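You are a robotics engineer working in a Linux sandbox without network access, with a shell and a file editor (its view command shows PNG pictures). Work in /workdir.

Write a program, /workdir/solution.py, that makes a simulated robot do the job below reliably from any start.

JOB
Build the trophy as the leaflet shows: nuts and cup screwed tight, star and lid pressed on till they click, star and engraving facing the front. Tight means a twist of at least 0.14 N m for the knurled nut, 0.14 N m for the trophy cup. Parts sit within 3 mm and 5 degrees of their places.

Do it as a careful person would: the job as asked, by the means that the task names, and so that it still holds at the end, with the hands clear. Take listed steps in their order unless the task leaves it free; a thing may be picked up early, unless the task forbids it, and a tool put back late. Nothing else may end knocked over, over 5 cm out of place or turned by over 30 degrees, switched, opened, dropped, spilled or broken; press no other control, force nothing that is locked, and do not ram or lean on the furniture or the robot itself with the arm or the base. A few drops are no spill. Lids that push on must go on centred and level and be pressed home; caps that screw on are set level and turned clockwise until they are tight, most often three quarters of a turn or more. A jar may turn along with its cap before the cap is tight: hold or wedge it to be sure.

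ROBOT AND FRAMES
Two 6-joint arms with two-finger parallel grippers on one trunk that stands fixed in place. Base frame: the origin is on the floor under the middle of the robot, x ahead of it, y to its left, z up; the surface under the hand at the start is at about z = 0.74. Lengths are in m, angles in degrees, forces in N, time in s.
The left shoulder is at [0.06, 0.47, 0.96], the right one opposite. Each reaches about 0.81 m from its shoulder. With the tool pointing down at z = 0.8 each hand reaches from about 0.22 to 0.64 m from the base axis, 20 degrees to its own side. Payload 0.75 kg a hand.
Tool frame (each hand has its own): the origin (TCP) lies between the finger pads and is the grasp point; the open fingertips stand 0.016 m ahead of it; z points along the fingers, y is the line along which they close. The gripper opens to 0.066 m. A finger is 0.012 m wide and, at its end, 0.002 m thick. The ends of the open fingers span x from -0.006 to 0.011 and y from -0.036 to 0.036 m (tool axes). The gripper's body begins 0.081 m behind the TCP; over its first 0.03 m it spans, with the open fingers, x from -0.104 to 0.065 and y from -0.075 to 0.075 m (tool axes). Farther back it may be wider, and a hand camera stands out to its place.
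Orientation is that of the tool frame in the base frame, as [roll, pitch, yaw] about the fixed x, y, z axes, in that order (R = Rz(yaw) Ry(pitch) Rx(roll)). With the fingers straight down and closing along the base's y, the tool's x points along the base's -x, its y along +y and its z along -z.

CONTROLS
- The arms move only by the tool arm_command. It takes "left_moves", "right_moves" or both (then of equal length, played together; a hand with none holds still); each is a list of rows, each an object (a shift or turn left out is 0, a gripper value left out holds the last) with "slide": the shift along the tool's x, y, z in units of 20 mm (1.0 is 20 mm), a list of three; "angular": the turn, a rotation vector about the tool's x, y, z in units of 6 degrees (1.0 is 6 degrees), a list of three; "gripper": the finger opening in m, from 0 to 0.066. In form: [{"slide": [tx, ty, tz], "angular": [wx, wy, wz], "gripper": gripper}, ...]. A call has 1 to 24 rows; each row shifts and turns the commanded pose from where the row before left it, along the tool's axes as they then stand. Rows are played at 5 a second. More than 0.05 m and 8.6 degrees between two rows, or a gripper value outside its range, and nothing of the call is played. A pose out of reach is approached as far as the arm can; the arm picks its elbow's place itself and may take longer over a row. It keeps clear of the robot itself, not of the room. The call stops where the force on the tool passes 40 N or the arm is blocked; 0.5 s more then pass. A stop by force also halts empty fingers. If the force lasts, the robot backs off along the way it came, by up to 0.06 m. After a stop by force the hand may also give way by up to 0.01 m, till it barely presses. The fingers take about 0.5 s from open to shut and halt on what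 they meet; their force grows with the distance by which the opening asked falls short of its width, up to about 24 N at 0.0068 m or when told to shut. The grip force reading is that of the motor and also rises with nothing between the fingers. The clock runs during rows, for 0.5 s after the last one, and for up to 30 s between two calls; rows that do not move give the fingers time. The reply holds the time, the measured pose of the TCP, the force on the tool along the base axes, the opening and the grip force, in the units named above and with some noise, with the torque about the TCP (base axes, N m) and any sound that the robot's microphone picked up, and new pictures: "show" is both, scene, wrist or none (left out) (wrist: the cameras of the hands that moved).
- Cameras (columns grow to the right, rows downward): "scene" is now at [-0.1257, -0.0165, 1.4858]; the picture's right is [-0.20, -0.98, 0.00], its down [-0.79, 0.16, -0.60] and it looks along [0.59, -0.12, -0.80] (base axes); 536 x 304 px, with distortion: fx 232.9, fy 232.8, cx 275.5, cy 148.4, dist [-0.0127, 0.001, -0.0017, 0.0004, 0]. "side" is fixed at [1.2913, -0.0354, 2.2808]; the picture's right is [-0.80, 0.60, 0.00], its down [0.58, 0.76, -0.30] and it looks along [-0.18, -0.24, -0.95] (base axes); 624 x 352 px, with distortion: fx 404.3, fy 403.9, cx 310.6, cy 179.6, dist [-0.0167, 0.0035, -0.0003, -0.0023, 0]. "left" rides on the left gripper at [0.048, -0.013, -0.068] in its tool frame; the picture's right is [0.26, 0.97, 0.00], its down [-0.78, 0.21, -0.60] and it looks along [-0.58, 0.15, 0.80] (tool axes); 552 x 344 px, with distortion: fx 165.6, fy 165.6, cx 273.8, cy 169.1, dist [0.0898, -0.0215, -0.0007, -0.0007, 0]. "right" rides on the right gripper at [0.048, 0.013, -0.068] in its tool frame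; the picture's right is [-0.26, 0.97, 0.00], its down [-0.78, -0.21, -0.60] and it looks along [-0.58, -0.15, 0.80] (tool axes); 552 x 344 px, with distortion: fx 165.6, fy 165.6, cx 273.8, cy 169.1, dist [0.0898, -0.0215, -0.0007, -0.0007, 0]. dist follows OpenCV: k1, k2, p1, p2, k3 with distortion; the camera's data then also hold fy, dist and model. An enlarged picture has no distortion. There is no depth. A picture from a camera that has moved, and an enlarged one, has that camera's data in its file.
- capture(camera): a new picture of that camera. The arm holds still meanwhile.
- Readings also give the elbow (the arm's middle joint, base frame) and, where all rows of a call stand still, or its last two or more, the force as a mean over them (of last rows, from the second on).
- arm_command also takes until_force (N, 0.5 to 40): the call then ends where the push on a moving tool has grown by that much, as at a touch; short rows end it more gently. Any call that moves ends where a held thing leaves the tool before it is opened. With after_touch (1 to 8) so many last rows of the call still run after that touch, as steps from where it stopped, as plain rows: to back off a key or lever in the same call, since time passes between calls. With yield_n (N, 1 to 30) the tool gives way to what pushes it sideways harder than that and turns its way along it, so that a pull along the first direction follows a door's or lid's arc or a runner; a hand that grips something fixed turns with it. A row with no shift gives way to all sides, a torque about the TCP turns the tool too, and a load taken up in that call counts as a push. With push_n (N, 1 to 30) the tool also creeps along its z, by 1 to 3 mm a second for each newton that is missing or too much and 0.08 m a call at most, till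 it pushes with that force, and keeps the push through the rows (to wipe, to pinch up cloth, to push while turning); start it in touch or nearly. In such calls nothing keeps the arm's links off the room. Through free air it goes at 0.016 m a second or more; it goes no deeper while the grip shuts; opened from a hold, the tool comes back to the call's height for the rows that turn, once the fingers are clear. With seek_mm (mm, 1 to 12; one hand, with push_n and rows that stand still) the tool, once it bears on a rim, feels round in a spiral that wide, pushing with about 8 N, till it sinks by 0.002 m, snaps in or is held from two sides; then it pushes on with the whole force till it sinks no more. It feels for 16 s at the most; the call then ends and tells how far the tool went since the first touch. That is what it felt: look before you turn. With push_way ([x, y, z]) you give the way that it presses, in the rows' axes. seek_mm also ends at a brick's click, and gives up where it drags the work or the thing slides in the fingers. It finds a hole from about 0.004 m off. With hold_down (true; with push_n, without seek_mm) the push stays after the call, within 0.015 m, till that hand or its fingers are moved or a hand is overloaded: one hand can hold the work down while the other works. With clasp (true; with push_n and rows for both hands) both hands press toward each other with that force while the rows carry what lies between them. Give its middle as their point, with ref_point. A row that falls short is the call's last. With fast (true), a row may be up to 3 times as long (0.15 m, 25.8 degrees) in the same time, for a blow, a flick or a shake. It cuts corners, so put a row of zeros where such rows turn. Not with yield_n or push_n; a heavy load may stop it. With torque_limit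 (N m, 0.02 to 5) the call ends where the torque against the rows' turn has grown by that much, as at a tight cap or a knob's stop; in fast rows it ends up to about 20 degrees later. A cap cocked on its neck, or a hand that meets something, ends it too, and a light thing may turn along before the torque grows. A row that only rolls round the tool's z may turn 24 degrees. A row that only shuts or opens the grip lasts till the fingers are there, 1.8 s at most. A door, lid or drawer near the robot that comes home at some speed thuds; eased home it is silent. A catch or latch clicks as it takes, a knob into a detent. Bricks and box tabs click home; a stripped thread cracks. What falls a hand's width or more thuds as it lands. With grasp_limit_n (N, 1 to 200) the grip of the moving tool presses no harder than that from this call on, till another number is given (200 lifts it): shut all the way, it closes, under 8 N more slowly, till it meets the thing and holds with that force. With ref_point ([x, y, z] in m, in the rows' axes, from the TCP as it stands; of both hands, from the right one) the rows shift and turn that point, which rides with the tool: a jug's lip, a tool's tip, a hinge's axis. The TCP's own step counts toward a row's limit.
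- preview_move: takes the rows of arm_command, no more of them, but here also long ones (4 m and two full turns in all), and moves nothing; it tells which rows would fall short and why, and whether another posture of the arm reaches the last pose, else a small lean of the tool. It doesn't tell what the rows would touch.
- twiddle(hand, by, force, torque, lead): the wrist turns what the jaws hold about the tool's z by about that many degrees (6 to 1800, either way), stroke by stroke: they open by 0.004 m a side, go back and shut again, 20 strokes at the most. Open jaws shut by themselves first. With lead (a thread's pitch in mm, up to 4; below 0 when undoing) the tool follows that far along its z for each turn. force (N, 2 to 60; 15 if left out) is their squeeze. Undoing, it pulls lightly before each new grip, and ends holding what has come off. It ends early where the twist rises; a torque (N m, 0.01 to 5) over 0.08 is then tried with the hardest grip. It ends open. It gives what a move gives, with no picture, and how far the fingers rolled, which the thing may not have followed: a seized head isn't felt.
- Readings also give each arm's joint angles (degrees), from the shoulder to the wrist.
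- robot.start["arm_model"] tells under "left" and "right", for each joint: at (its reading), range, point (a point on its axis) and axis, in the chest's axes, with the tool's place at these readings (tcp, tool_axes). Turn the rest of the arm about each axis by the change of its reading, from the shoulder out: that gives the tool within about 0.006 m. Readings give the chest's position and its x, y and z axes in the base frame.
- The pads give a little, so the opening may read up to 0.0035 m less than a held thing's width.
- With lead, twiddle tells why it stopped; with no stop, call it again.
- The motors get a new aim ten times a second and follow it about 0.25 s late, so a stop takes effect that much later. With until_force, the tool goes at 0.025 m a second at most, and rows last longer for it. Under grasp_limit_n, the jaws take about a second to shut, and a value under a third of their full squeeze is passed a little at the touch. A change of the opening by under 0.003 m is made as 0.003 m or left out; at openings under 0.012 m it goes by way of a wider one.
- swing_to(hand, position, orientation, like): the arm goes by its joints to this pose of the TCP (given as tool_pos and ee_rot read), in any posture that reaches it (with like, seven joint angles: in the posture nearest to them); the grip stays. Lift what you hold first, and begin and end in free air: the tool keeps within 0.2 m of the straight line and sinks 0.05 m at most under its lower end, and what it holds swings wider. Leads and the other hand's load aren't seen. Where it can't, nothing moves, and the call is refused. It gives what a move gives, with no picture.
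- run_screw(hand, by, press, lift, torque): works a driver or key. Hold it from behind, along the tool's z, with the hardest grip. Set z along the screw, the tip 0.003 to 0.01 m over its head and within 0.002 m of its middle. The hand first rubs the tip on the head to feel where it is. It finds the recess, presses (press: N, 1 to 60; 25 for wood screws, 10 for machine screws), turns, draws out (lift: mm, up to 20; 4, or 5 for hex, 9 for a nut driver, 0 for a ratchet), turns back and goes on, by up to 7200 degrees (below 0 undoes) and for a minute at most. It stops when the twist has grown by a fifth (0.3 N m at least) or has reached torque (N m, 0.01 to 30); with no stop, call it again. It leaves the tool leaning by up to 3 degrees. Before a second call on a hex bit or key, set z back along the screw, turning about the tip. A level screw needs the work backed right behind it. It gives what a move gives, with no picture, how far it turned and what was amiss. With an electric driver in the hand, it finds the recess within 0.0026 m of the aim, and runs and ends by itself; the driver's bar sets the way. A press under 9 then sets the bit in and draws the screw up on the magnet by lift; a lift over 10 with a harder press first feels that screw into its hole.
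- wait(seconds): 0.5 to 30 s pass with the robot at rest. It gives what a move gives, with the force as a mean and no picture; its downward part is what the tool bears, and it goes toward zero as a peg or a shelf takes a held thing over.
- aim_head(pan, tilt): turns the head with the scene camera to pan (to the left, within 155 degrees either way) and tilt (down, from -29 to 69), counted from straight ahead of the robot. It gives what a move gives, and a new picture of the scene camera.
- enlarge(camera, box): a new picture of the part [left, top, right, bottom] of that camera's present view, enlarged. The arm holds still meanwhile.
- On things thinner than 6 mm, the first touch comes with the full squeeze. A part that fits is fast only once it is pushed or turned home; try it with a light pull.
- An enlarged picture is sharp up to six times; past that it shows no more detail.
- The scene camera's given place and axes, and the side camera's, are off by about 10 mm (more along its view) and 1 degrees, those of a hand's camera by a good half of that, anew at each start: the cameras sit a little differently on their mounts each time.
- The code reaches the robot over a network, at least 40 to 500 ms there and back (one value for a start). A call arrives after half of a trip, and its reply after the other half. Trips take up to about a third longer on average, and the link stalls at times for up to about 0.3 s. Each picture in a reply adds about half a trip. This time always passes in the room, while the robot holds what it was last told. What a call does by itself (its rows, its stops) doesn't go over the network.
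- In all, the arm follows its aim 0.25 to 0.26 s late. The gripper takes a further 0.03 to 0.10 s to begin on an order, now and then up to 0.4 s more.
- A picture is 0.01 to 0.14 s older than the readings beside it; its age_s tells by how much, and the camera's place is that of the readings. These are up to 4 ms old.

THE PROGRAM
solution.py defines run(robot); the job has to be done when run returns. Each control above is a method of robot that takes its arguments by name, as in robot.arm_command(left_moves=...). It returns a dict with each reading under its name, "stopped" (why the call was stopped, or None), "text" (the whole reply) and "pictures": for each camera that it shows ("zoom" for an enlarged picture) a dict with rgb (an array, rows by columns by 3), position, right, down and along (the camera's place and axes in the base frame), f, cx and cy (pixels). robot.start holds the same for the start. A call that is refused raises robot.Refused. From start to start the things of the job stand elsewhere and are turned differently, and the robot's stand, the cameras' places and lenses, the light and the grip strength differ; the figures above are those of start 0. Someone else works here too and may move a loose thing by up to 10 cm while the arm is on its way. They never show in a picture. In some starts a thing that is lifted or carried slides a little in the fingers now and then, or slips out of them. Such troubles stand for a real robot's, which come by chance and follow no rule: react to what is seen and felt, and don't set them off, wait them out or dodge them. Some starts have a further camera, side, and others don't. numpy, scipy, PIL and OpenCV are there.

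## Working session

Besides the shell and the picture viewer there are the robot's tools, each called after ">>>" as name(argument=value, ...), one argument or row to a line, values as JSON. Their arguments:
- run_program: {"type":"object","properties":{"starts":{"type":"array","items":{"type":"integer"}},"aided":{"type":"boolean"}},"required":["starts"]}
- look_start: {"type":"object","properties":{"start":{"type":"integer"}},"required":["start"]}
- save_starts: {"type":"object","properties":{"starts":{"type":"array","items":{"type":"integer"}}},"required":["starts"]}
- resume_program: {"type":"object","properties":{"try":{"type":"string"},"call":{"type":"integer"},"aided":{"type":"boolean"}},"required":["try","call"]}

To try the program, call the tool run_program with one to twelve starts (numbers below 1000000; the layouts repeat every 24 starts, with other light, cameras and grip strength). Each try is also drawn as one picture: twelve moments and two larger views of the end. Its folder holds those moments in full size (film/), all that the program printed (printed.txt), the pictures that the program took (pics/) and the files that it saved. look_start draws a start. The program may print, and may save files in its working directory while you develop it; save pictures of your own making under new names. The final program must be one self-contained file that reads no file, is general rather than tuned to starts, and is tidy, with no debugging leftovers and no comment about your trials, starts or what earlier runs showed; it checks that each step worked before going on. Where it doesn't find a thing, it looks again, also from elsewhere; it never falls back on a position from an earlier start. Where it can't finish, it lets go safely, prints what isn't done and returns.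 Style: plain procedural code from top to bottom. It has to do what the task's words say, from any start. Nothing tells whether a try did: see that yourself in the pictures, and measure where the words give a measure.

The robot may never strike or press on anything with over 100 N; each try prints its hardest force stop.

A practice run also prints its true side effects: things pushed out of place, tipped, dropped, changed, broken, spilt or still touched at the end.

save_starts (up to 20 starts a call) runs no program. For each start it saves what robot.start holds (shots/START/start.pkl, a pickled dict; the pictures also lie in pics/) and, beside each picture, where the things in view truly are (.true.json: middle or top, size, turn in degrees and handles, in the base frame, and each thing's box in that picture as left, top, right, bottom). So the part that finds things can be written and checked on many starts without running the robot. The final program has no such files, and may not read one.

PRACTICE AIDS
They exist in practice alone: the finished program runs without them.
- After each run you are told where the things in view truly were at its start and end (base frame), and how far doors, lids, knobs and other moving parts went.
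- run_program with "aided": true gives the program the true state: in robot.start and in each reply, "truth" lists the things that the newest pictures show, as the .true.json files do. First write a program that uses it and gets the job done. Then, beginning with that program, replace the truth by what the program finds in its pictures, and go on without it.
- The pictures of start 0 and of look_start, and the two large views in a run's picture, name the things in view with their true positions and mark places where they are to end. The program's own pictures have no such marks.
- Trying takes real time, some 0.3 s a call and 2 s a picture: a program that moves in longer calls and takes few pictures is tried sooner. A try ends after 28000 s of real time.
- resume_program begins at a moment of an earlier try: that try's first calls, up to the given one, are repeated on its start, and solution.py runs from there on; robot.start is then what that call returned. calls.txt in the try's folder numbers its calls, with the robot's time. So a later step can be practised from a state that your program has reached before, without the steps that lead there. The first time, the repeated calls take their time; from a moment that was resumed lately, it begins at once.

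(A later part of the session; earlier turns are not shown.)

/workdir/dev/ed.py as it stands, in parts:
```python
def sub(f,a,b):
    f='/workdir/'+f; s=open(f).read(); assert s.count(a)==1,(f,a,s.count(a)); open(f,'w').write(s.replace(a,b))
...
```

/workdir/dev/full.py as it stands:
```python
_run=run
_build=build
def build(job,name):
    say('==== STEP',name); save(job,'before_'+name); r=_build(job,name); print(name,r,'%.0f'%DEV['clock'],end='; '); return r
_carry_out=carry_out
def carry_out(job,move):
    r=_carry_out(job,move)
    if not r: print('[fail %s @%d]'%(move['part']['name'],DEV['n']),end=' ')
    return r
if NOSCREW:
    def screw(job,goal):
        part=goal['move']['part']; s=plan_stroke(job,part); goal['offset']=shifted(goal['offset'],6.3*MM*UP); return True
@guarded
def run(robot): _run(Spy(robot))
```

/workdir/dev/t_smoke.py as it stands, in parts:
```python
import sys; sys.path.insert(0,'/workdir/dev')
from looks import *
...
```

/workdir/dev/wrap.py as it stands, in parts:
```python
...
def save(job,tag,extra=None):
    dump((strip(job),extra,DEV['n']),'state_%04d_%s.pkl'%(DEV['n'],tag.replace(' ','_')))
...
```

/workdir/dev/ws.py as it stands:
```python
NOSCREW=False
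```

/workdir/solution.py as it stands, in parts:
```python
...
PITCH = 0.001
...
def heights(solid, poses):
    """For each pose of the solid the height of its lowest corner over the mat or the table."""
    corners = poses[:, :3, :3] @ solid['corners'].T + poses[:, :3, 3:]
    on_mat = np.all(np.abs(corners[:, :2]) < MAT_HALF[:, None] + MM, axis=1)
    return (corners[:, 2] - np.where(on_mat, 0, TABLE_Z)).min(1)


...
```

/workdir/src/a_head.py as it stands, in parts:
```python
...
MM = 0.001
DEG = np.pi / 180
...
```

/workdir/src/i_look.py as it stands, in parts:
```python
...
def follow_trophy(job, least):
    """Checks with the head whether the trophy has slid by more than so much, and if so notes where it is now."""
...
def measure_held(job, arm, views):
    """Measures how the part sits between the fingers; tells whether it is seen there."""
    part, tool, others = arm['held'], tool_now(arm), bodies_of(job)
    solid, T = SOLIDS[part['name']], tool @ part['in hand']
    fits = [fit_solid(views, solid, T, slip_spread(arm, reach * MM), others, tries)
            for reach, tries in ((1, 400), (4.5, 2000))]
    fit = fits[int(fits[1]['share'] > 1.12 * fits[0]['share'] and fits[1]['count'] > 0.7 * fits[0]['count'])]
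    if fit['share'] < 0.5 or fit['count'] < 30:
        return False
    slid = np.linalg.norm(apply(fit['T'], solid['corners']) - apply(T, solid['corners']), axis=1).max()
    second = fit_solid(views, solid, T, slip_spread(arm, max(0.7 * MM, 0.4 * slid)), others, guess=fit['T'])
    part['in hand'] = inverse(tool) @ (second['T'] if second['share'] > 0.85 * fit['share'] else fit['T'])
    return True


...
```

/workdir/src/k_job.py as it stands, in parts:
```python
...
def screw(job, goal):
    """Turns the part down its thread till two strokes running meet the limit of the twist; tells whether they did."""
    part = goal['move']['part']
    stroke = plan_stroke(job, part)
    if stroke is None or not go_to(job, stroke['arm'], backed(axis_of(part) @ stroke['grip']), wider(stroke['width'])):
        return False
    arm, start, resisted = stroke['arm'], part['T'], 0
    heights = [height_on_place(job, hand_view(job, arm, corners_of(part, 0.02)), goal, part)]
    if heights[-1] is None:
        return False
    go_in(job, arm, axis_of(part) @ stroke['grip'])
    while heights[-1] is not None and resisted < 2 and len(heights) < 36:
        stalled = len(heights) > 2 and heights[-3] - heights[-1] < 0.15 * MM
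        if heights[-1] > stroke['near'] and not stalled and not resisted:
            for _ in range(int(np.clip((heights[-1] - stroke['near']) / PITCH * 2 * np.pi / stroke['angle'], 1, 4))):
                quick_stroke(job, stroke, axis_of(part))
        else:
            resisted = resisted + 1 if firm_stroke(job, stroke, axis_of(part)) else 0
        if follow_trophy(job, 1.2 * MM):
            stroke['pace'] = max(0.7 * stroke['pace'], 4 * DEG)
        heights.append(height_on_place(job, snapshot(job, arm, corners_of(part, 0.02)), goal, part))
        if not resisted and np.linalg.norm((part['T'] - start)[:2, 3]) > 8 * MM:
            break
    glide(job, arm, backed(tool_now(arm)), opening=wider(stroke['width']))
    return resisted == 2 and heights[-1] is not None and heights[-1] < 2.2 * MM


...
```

View /tmp/m.png

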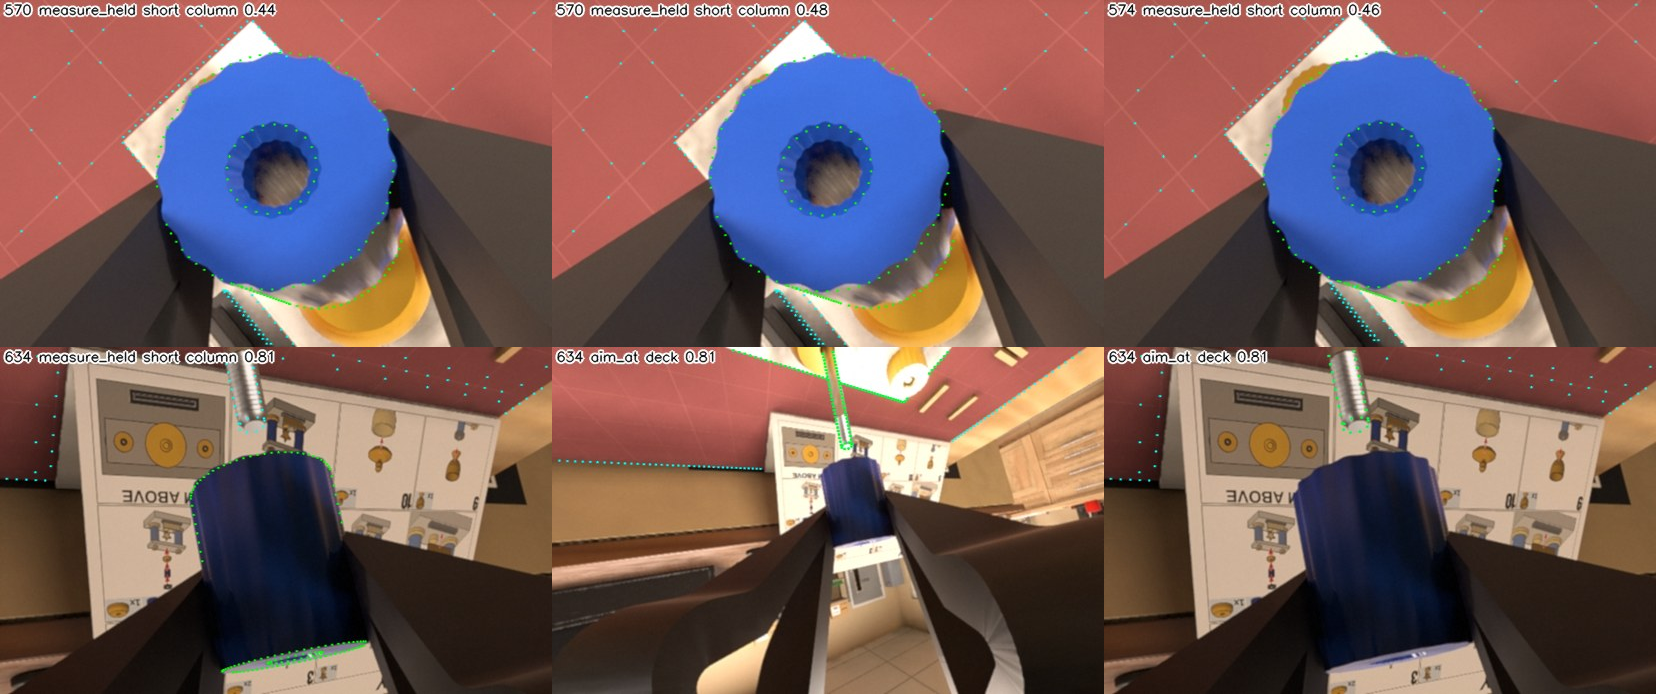

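```bash
cd /workdir && cat > /tmp/e.py <<'E'
import sys; sys.path.insert(0,'/workdir/dev')
from ed import *
sub('src/i_look.py',"    if fit['share'] < 0.5 or fit['count'] < 30:\n","    if fit['share'] < 0.4 or fit['count'] < 30:\n")
sub('src/k_job.py',"    arm, start, resisted = stroke['arm'], part['T'], 0\n","    arm, start, resisted, batch = stroke['arm'], part['T'], 0, 1\n")
sub('src/k_job.py',"""            for _ in range(int(np.clip((heights[-1] - stroke['near']) / PITCH * 2 * np.pi / stroke['angle'], 1, 4))):
""","""            strokes_left = (heights[-1] - stroke['near']) / PITCH * 2 * np.pi / stroke['angle']
            for _ in range(int(np.clip(strokes_left, 1, batch))):
""")
sub('src/k_job.py',"""        if follow_trophy(job, 1.2 * MM):
            stroke['pace'] = max(0.7 * stroke['pace'], 4 * DEG)
""","""        batch = min(batch + 1, 4)
        if follow_trophy(job, 1.2 * MM):
            stroke['pace'], batch = max(0.7 * stroke['pace'], 4 * DEG), 1
""")
sub('src/k_job.py','''    """Turns the part down its thread till two strokes running meet the limit of the twist; tells whether they did."""
''','''    """Turns the part down its thread till two strokes running meet the limit of the twist; tells whether they did.

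    Where the trophy slides, the strokes get slower and it is looked at after each one."""
''')
E
./py /tmp/e.py; awk 'length>120' src/*.py; grep -n "def screw" -A32 src/k_job.py; ./mk.sh dev/ws.py dev/full.py && ./py dev/t_smoke.py | grep -v -e unref -e "UNDEFINED top"; cat src/*.py > solution.py; cp -r src src_bak_9; python3 -m py_compile solution.py; cat src/a_head.py; grep -niE "trial|debug|start [0-9]|layout|earlier run|open\(|pickle|print\(|truth" solution.py
```

```text
99:def screw(job, goal):
100-    """Turns the part down its thread till two strokes running meet the limit of the twist; tells whether they did.
101-
102-    Where the trophy slides, the strokes get slower and it is looked at after each one."""
103-    part = goal['move']['part']
104-    stroke = plan_stroke(job, part)
105-    if stroke is None or not go_to(job, stroke['arm'], backed(axis_of(part) @ stroke['grip']), wider(stroke['width'])):
106-        return False
107-    arm, start, resisted, batch = stroke['arm'], part['T'], 0, 1
108-    heights = [height_on_place(job, hand_view(job, arm, corners_of(part, 0.02)), goal, part)]
109-    if heights[-1] is None:
110-        return False
111-    go_in(job, arm, axis_of(part) @ stroke['grip'])
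112-    while heights[-1] is not None and resisted < 2 and len(heights) < 36:
113-        stalled = len(heights) > 2 and heights[-3] - heights[-1] < 0.15 * MM
114-        if heights[-1] > stroke['near'] and not stalled and not resisted:
115-            strokes_left = (heights[-1] - stroke['near']) / PITCH * 2 * np.pi / stroke['angle']
116-            for _ in range(int(np.clip(strokes_left, 1, batch))):
117-                quick_stroke(job, stroke, axis_of(part))
118-        else:
119-            resisted = resisted + 1 if firm_stroke(job, stroke, axis_of(part)) else 0
120-        batch = min(batch + 1, 4)
121-        if follow_trophy(job, 1.2 * MM):
122-            stroke['pace'], batch = max(0.7 * stroke['pace'], 4 * DEG), 1
123-        heights.append(height_on_place(job, snapshot(job, arm, corners_of(part, 0.02)), goal, part))
124-        if not resisted and np.linalg.norm((part['T'] - start)[:2, 3]) > 8 * MM:
125-            break
126-    glide(job, arm, backed(tool_now(arm)), opening=wider(stroke['width']))
127-    return resisted == 2 and heights[-1] is not None and heights[-1] < 2.2 * MM
128-
129-
130-def send_home(job, goal, seat):
131-    """Takes the held part, which has entered, the rest of its way or into its thread, lets it go and looks at it."""
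2466 solution.py
unused set()
[-60.19  15.52  63.77  -0.05 101.43 -60.2 ] [0. 0. 0. 0. 0. 0.]
6.320886508072731 12
[ 0.   -0.    0.01] 1040
"""Builds the trophy with two soft arms, steered by the head camera and the hand cameras.

The mat's printed grid is the ruler of the job: every picture is registered against it, which gives the true pose
of the camera and so of the hand. Parts are found and measured by fitting their outlines to the edges in pictures.
Poses are 4 x 4 matrices in the mat's frame: its origin is the middle of the mat's top, x points away from the robot.
"""
import re
from itertools import product

import cv2
import numpy as np
from scipy.spatial import ConvexHull
from scipy.spatial.distance import cdist
from scipy.spatial.transform import Rotation

MM = 0.001
DEG = np.pi / 180
UP = np.array([0.0, 0.0, 1.0])
TABLE_HEIGHT = 0.740
TABLE_Z = -0.012
MAT_HALF = np.array([0.265, 0.430])
GRID = 0.050


2337:    print('Not done: ' + ', '.join(missing) if missing else 'The trophy is built.')
```

>>> run_program(
  starts=[20,21],
  aided=false,
)

```text
start 20: the program ran to its end; ended at 1364 s after 724 calls; force stops 0; side effects: none; picture: runs/044_start20/film.png
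truly, at the start (base frame, m): wide column foot middle [0.407, 0.397, 0.758], turned -19.0 degrees; tall column middle [0.653, -0.133, 0.787], turned -143.0 degrees; wide column foot middle [0.385, 0.018, 0.756], turned -14.0 degrees; tall column middle [0.645, -0.427, 0.787], turned -121.0 degrees; upper deck middle [0.64, 0.275, 0.799], turned -90.0 degrees; small riser middle [0.484, -0.318, 0.759], turned 10.0 degrees; short column middle [0.55, -0.398, 0.768], turned 18.0 degrees; flat collar middle [0.321, -0.263, 0.744], turned 168.0 degrees; engraved plate middle [0.545, 0.285, 0.768], turned -90.0 degrees; knurled nut middle [0.45, 0.235, 0.758], turned -90.0 degrees; knurled nut middle [0.45, -0.265, 0.758], turned -90.0 degrees; star ornament middle [0.384, 0.176, 0.755], turned 111.0 degrees; trophy cup middle [0.629, -0.238, 0.776], turned 164.0 degrees; trophy lid middle [0.645, -0.325, 0.771], turned -90.0 degrees; trophy base middle [0.51, -0.015, 0.821], turned -90.0 degrees; red job board middle [0.655, -0.015, 0.75], turned -90.0 degrees
truly, at the end (base frame, m): wide column foot middle [0.521, 0.044, 0.788], turned -151.0 degrees; tall column middle [0.522, 0.044, 0.829], turned -123.0 degrees; wide column foot middle [0.526, -0.069, 0.788], turned -100.0 degrees; tall column middle [0.526, -0.068, 0.829], turned -124.0 degrees; upper deck middle [0.524, -0.011, 0.903], turned -88.0 degrees; small riser middle [0.524, -0.012, 0.885], turned 76.0 degrees; short column middle [0.524, -0.011, 0.908], turned -2.0 degrees; flat collar middle [0.524, -0.011, 0.928], turned -94.0 degrees; engraved plate middle [0.469, -0.014, 0.798], turned -88.0 degrees; knurled nut middle [0.522, 0.044, 0.884], turned 133.0 degrees; knurled nut middle [0.526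, -0.068, 0.884], turned 25.0 degrees; star ornament middle [0.524, -0.012, 0.813], turned 92.0 degrees; trophy cup middle [0.525, -0.011, 0.965], turned -8.0 degrees; trophy lid middle [0.525, -0.011, 1.011], turned -26.0 degrees
The trophy is built.

start 21: the program ran to its end; ended at 1510 s after 753 calls; force stops 0; side effects: none; picture: runs/044_start21/film.png
truly, at the start (base frame, m): wide column foot middle [0.375, 0.143, 0.753], turned 64.0 degrees; tall column middle [0.43, 0.405, 0.787], turned -67.0 degrees; wide column foot middle [0.428, -0.253, 0.758], turned 108.0 degrees; tall column middle [0.402, -0.106, 0.787], turned 122.0 degrees; upper deck middle [0.64, 0.375, 0.799], turned -90.0 degrees; small riser middle [0.671, -0.321, 0.759], turned 74.0 degrees; short column middle [0.475, -0.326, 0.768], turned 145.0 degrees; flat collar middle [0.52, -0.163, 0.756], turned -45.0 degrees; engraved plate middle [0.545, 0.385, 0.768], turned -90.0 degrees; knurled nut middle [0.431, 0.322, 0.758], turned 174.0 degrees; knurled nut middle [0.45, -0.165, 0.758], turned -90.0 degrees; star ornament middle [0.668, 0.183, 0.761], turned -168.0 degrees; trophy cup middle [0.64, -0.118, 0.776], turned -34.0 degrees; trophy lid middle [0.645, -0.225, 0.771], turned -90.0 degrees; trophy base middle [0.51, 0.085, 0.821], turned -90.0 degrees
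truly, at the end (base frame, m): wide column foot middle [0.562, 0.129, 0.788], turned 149.0 degrees; tall column middle [0.562, 0.129, 0.829], turned 18.0 degrees; wide column foot middle [0.535, 0.021, 0.788], turned -174.0 degrees; tall column middle [0.535, 0.021, 0.829], turned 48.0 degrees; upper deck middle [0.549, 0.076, 0.903], turned -103.0 degrees; small riser middle [0.549, 0.076, 0.885], turned 66.0 degrees; short column middle [0.549, 0.076, 0.908], turned -130.0 degrees; flat collar middle [0.549, 0.075, 0.928], turned 5.0 degrees; engraved plate middle [0.495, 0.088, 0.798], turned -104.0 degrees; knurled nut middle [0.562, 0.13, 0.884], turned 66.0 degrees; knurled nut middle [0.535, 0.021, 0.884], turned 21.0 degrees; star ornament middle [0.548, 0.075, 0.813], turned 76.0 degrees; trophy cup middle [0.549, 0.076, 0.965], turned 29.0 degrees; trophy lid middle [0.549, 0.076, 1.011], turned -104.0 degrees
The trophy is built.
```

```bash
cd /workdir; cat src/*.py | cmp - solution.py && echo same; tail -3 runs/044_start21/calls.txt; cat runs/044_start21/printed.txt; ls runs/044_start21 runs/044_start21/film
```

```text
same
751 1502.6 s enlarge
752 1508.3 s arm_command
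753 1509.7 s arm_command
The trophy is built.
runs/044_start21:
calls.txt
film
film.png
pics
printed.txt
solution.py

runs/044_start21/film:
00_0s.png
01_45s.png
02_117s.png
03_167s.png
04_234s.png
05_327s.png
06_490s.png
07_683s.png
08_945s.png
09_1105s.png
10_1297s.png
11_1510s.png
```

View /workdir/runs/044_start21/film.png

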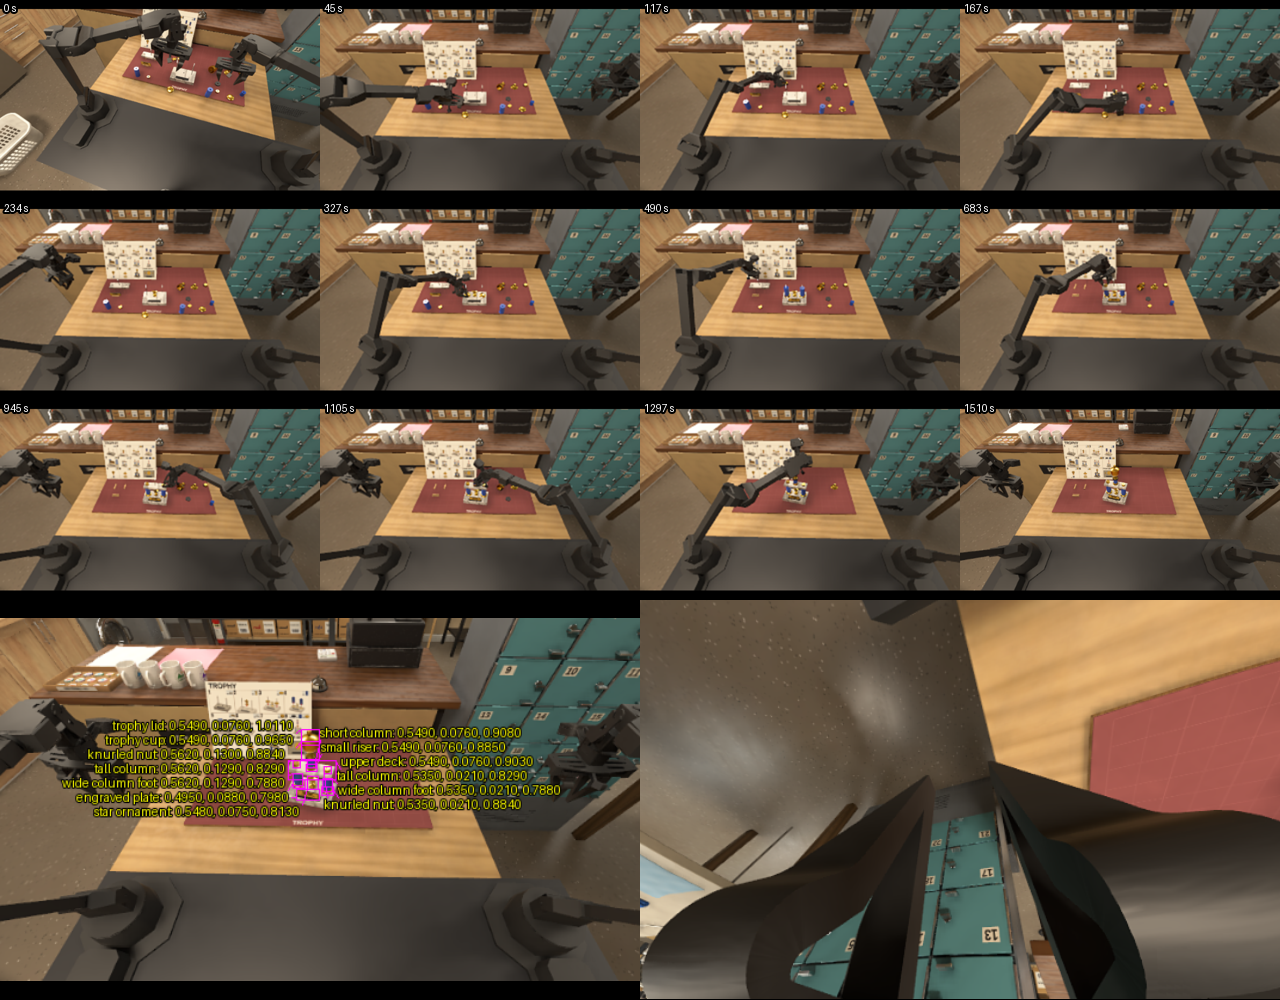

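```bash
cd /workdir && wc -l solution.py && cat src/*.py | cmp - solution.py && echo same && ls runs | tail -5
```

```text
2337 solution.py
same
042_start37
043_start39
043_start40
044_start20
044_start21
```

>>> run_program(
  starts=[22,23],
)

```text
start 22: the program ran to its end; ended at 1391 s after 698 calls; force stops 0; side effects: none; picture: runs/045_start22/film.png
truly, at the start (base frame, m): wide column foot middle [0.298, 0.134, 0.746], turned -93.0 degrees; tall column middle [0.619, -0.045, 0.787], turned 71.0 degrees; wide column foot middle [0.469, -0.44, 0.758], turned 92.0 degrees; tall column middle [0.364, -0.274, 0.775], turned -144.0 degrees; upper deck middle [0.64, 0.275, 0.799], turned -90.0 degrees; small riser middle [0.355, -0.359, 0.747], turned -127.0 degrees; short column middle [0.542, -0.145, 0.768], turned 132.0 degrees; flat collar middle [0.405, -0.126, 0.756], turned -103.0 degrees; engraved plate middle [0.545, 0.285, 0.768], turned -90.0 degrees; knurled nut middle [0.448, 0.248, 0.758], turned 13.0 degrees; knurled nut middle [0.45, -0.265, 0.758], turned -90.0 degrees; star ornament middle [0.58, 0.112, 0.761], turned 105.0 degrees; trophy cup middle [0.661, -0.216, 0.776], turned -52.0 degrees; trophy lid middle [0.645, -0.325, 0.771], turned -90.0 degrees; trophy base middle [0.51, -0.015, 0.821], turned -90.0 degrees
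truly, at the end (base frame, m): wide column foot middle [0.526, 0.041, 0.788], turned -176.0 degrees; tall column middle [0.526, 0.041, 0.829], turned 83.0 degrees; wide column foot middle [0.525, -0.071, 0.788], turned -143.0 degrees; tall column middle [0.525, -0.072, 0.829], turned 124.0 degrees; upper deck middle [0.524, -0.016, 0.903], turned -90.0 degrees; small riser middle [0.525, -0.016, 0.885], turned -31.0 degrees; short column middle [0.524, -0.017, 0.908], turned 108.0 degrees; flat collar middle [0.524, -0.016, 0.928], turned -163.0 degrees; engraved plate middle [0.471, -0.015, 0.798], turned -90.0 degrees; knurled nut middle [0.526, 0.041, 0.884], turned -110.0 degrees; knurled nut middle [0.525, -0.071, 0.884], turned 24.0 degrees; star ornament middle [0.526, -0.015, 0.813], turned 89.0 degrees; trophy cup middle [0.524, -0.016, 0.965], turned 21.0 degrees; trophy lid middle [0.524, -0.016, 1.011], turned -30.0 degrees
The trophy is built.

start 23: the program ran to its end; ended at 1327 s after 686 calls; force stops 0; side effects: none; picture: runs/045_start23/film.png
truly, at the start (base frame, m): wide column foot middle [0.645, 0.128, 0.758], turned -113.0 degrees; tall column middle [0.566, 0.489, 0.787], turned -9.0 degrees; wide column foot middle [0.502, -0.089, 0.758], turned -90.0 degrees; tall column middle [0.341, -0.228, 0.756], turned -94.0 degrees; upper deck middle [0.64, 0.375, 0.799], turned -90.0 degrees; small riser middle [0.365, 0.008, 0.747], turned -74.0 degrees; short column middle [0.359, 0.076, 0.756], turned 7.0 degrees; flat collar middle [0.517, -0.169, 0.756], turned -133.0 degrees; engraved plate middle [0.545, 0.385, 0.768], turned -90.0 degrees; knurled nut middle [0.45, 0.335, 0.758], turned -90.0 degrees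; knurled nut middle [0.45, -0.165, 0.758], turned -90.0 degrees; star ornament middle [0.448, 0.287, 0.761], turned -134.0 degrees; trophy cup middle [0.672, -0.146, 0.776], turned -59.0 degrees; trophy lid middle [0.635, -0.231, 0.771], turned 138.0 degrees; trophy base middle [0.51, 0.085, 0.821], turned -90.0 degrees; red job board middle [0.655, 0.085, 0.75], turned -90.0 degrees
truly, at the end (base frame, m): wide column foot middle [0.526, 0.141, 0.788], turned -152.0 degrees; tall column middle [0.526, 0.142, 0.829], turned -60.0 degrees; wide column foot middle [0.526, 0.029, 0.788], turned -48.0 degrees; tall column middle [0.527, 0.03, 0.829], turned 14.0 degrees; upper deck middle [0.526, 0.086, 0.903], turned -89.0 degrees; small riser middle [0.527, 0.085, 0.885], turned -129.0 degrees; short column middle [0.527, 0.086, 0.908], turned -50.0 degrees; flat collar middle [0.527, 0.086, 0.928], turned -151.0 degrees; engraved plate middle [0.472, 0.086, 0.798], turned -90.0 degrees; knurled nut middle [0.526, 0.142, 0.884], turned 161.0 degrees; knurled nut middle [0.526, 0.03, 0.884], turned 34.0 degrees; star ornament middle [0.526, 0.086, 0.813], turned 92.0 degrees; trophy cup middle [0.526, 0.086, 0.965], turned -1.0 degrees; trophy lid middle [0.526, 0.086, 1.011], turned 117.0 degrees
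The trophy is built.
```

View /workdir/runs/045_start22/film.png

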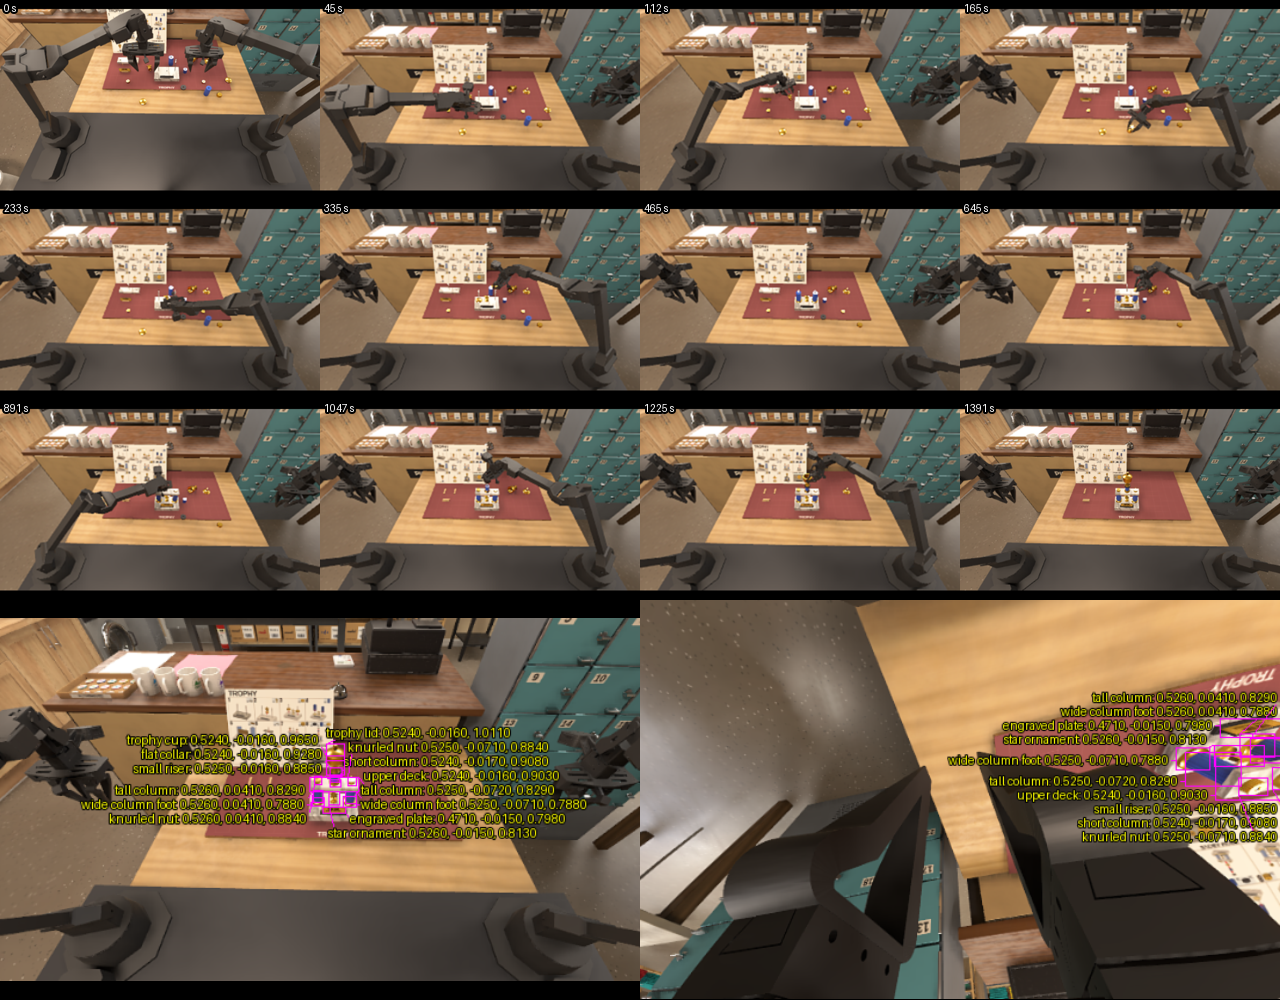

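View /workdir/runs/045_start23/film.png

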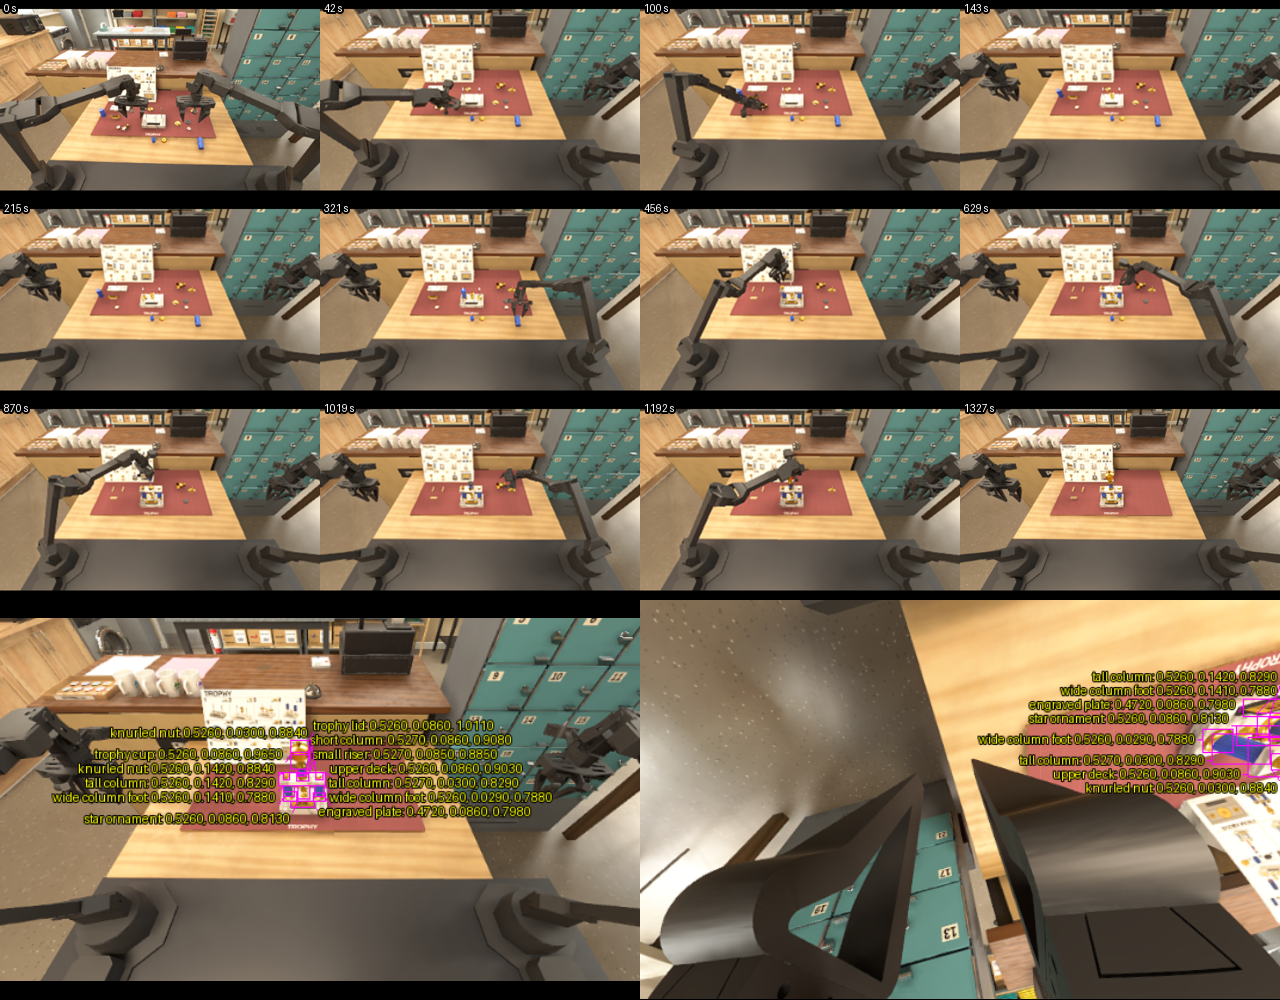

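```bash
cd /workdir && cat runs/045_start22/printed.txt | tail -20; cat runs/045_start23/printed.txt | tail; ls runs/045_start22
```

```text
The trophy is built.
The trophy is built.
calls.txt
film
film.png
pics
printed.txt
solution.py
```

```bash
cd /workdir && ls runs/044_start21/film | head -30 && ./py - <<'EOF' 2>/dev/null || python3 - <<'EOF2'
EOF
EOF2
python3 - <<'EOF'
from PIL import Image
im=Image.open('/workdir/runs/044_start21/film.png'); print(im.size)
w,h=im.size
im.crop((0,int(h*0.6),w//2,h)).resize((w*1,int(h*0.8)),Image.LANCZOS).save('/tmp/f21_end.png')
EOF
```

```text
00_0s.png
01_45s.png
02_117s.png
03_167s.png
04_234s.png
05_327s.png
06_490s.png
07_683s.png
08_945s.png
09_1105s.png
10_1297s.png
11_1510s.png
(1280, 1000)
```

View /tmp/f21_end.png

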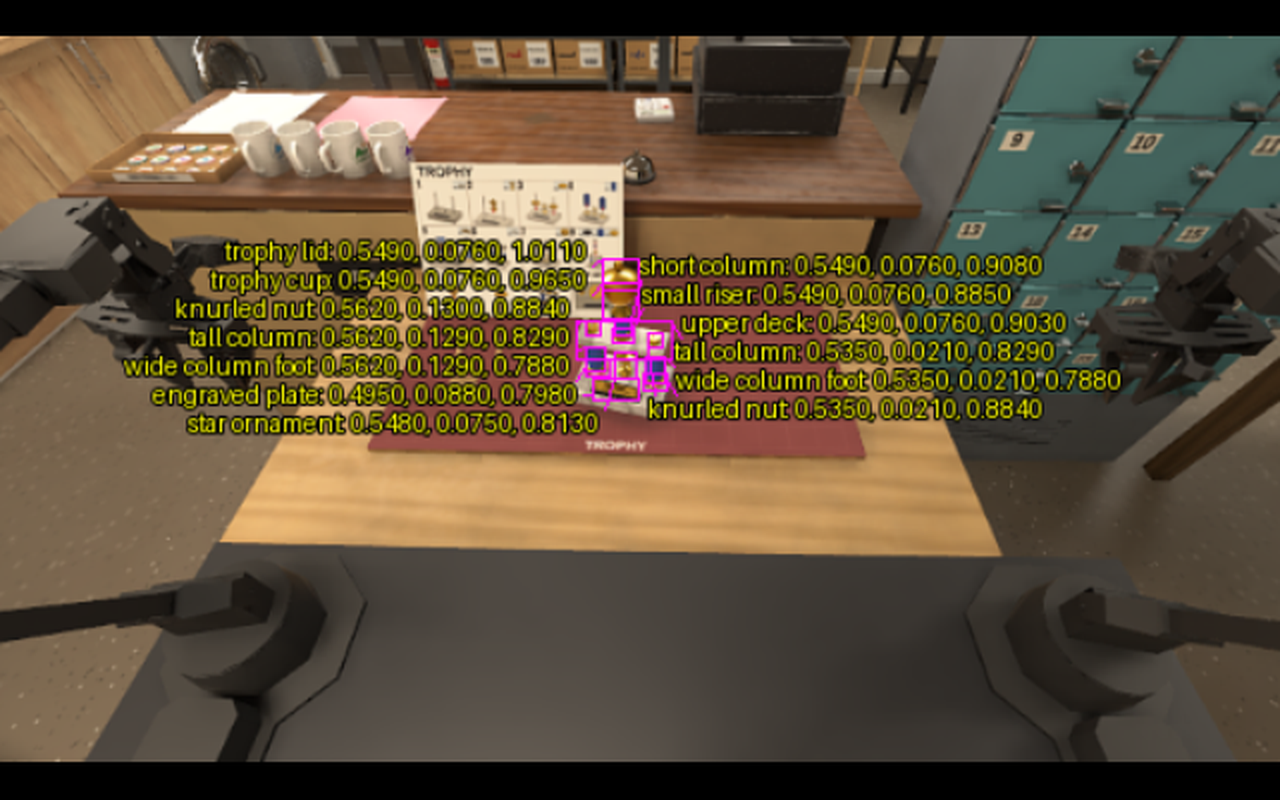

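>>> run_program(
  starts=[41,42],
)

```text
start 41: the program ran to its end; ended at 1561 s after 696 calls; force stops 0; side effects: none; picture: runs/046_start41/film.png
truly, at the start (base frame, m): wide column foot middle [0.666, 0.191, 0.758], turned 103.0 degrees; tall column middle [0.461, 0.215, 0.787], turned 118.0 degrees; wide column foot middle [0.386, -0.139, 0.757], turned -135.0 degrees; tall column middle [0.535, -0.319, 0.787], turned -92.0 degrees; upper deck middle [0.64, 0.375, 0.799], turned -90.0 degrees; small riser middle [0.363, -0.05, 0.747], turned 35.0 degrees; short column middle [0.466, -0.313, 0.768], turned 147.0 degrees; flat collar middle [0.391, -0.306, 0.756], turned -21.0 degrees; engraved plate middle [0.545, 0.385, 0.768], turned -90.0 degrees; knurled nut middle [0.452, 0.295, 0.758], turned -141.0 degrees; knurled nut middle [0.45, -0.165, 0.758], turned -90.0 degrees; star ornament middle [0.384, 0.385, 0.756], turned -51.0 degrees; trophy cup middle [0.653, -0.109, 0.776], turned -19.0 degrees; trophy lid middle [0.636, -0.193, 0.771], turned -39.0 degrees; trophy base middle [0.51, 0.085, 0.821], turned -90.0 degrees
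truly, at the end (base frame, m): wide column foot middle [0.547, 0.144, 0.788], turned 32.0 degrees; tall column middle [0.546, 0.144, 0.829], turned 54.0 degrees; wide column foot middle [0.528, 0.032, 0.788], turned 117.0 degrees; tall column middle [0.528, 0.034, 0.829], turned -11.0 degrees; upper deck middle [0.536, 0.089, 0.903], turned -99.0 degrees; small riser middle [0.537, 0.089, 0.885], turned -20.0 degrees; short column middle [0.536, 0.089, 0.908], turned 109.0 degrees; flat collar middle [0.536, 0.089, 0.928], turned -88.0 degrees; engraved plate middle [0.484, 0.098, 0.798], turned -99.0 degrees; knurled nut middle [0.546, 0.144, 0.884], turned 135.0 degrees; knurled nut middle [0.528, 0.033, 0.884], turned 39.0 degrees; star ornament middle [0.537, 0.088, 0.813], turned 82.0 degrees; trophy cup middle [0.536, 0.089, 0.965], turned 42.0 degrees; trophy lid middle [0.536, 0.089, 1.011], turned 10.0 degrees
The trophy is built.

start 42: the program ran to its end; ended at 1332 s after 686 calls; force stops 0; side effects: none; picture: runs/046_start42/film.png
truly, at the start (base frame, m): wide column foot middle [0.397, 0.054, 0.758], turned 77.0 degrees; tall column middle [0.51, -0.139, 0.787], turned -73.0 degrees; wide column foot middle [0.308, 0.113, 0.746], turned -30.0 degrees; tall column middle [0.328, -0.194, 0.756], turned -89.0 degrees; upper deck middle [0.64, 0.275, 0.799], turned -90.0 degrees; small riser middle [0.584, -0.421, 0.759], turned 50.0 degrees; short column middle [0.582, -0.273, 0.768], turned -1.0 degrees; flat collar middle [0.421, -0.398, 0.756], turned -130.0 degrees; engraved plate middle [0.545, 0.285, 0.768], turned -90.0 degrees; knurled nut middle [0.451, 0.164, 0.758], turned -102.0 degrees; knurled nut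 middle [0.45, -0.265, 0.758], turned -90.0 degrees; star ornament middle [0.358, 0.273, 0.754], turned -87.0 degrees; trophy cup middle [0.644, -0.207, 0.776], turned -46.0 degrees; trophy lid middle [0.652, -0.342, 0.771], turned -133.0 degrees; trophy base middle [0.51, -0.015, 0.821], turned -90.0 degrees; red job board middle [0.655, -0.015, 0.75], turned -90.0 degrees
truly, at the end (base frame, m): wide column foot middle [0.525, -0.07, 0.788], turned 53.0 degrees; tall column middle [0.525, -0.07, 0.829], turned -113.0 degrees; wide column foot middle [0.523, 0.043, 0.788], turned -88.0 degrees; tall column middle [0.523, 0.042, 0.829], turned -63.0 degrees; upper deck middle [0.525, -0.015, 0.903], turned -88.0 degrees; small riser middle [0.524, -0.015, 0.885], turned 30.0 degrees; short column middle [0.524, -0.015, 0.908], turned 67.0 degrees; flat collar middle [0.524, -0.015, 0.928], turned 175.0 degrees; engraved plate middle [0.47, -0.014, 0.798], turned -89.0 degrees; knurled nut middle [0.524, 0.042, 0.884], turned 1.0 degrees; knurled nut middle [0.525, -0.07, 0.884], turned 38.0 degrees; star ornament middle [0.525, -0.014, 0.813], turned 88.0 degrees; trophy cup middle [0.525, -0.015, 0.965], turned -2.0 degrees; trophy lid middle [0.525, -0.015, 1.011], turned -73.0 degrees
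The trophy is built.
```

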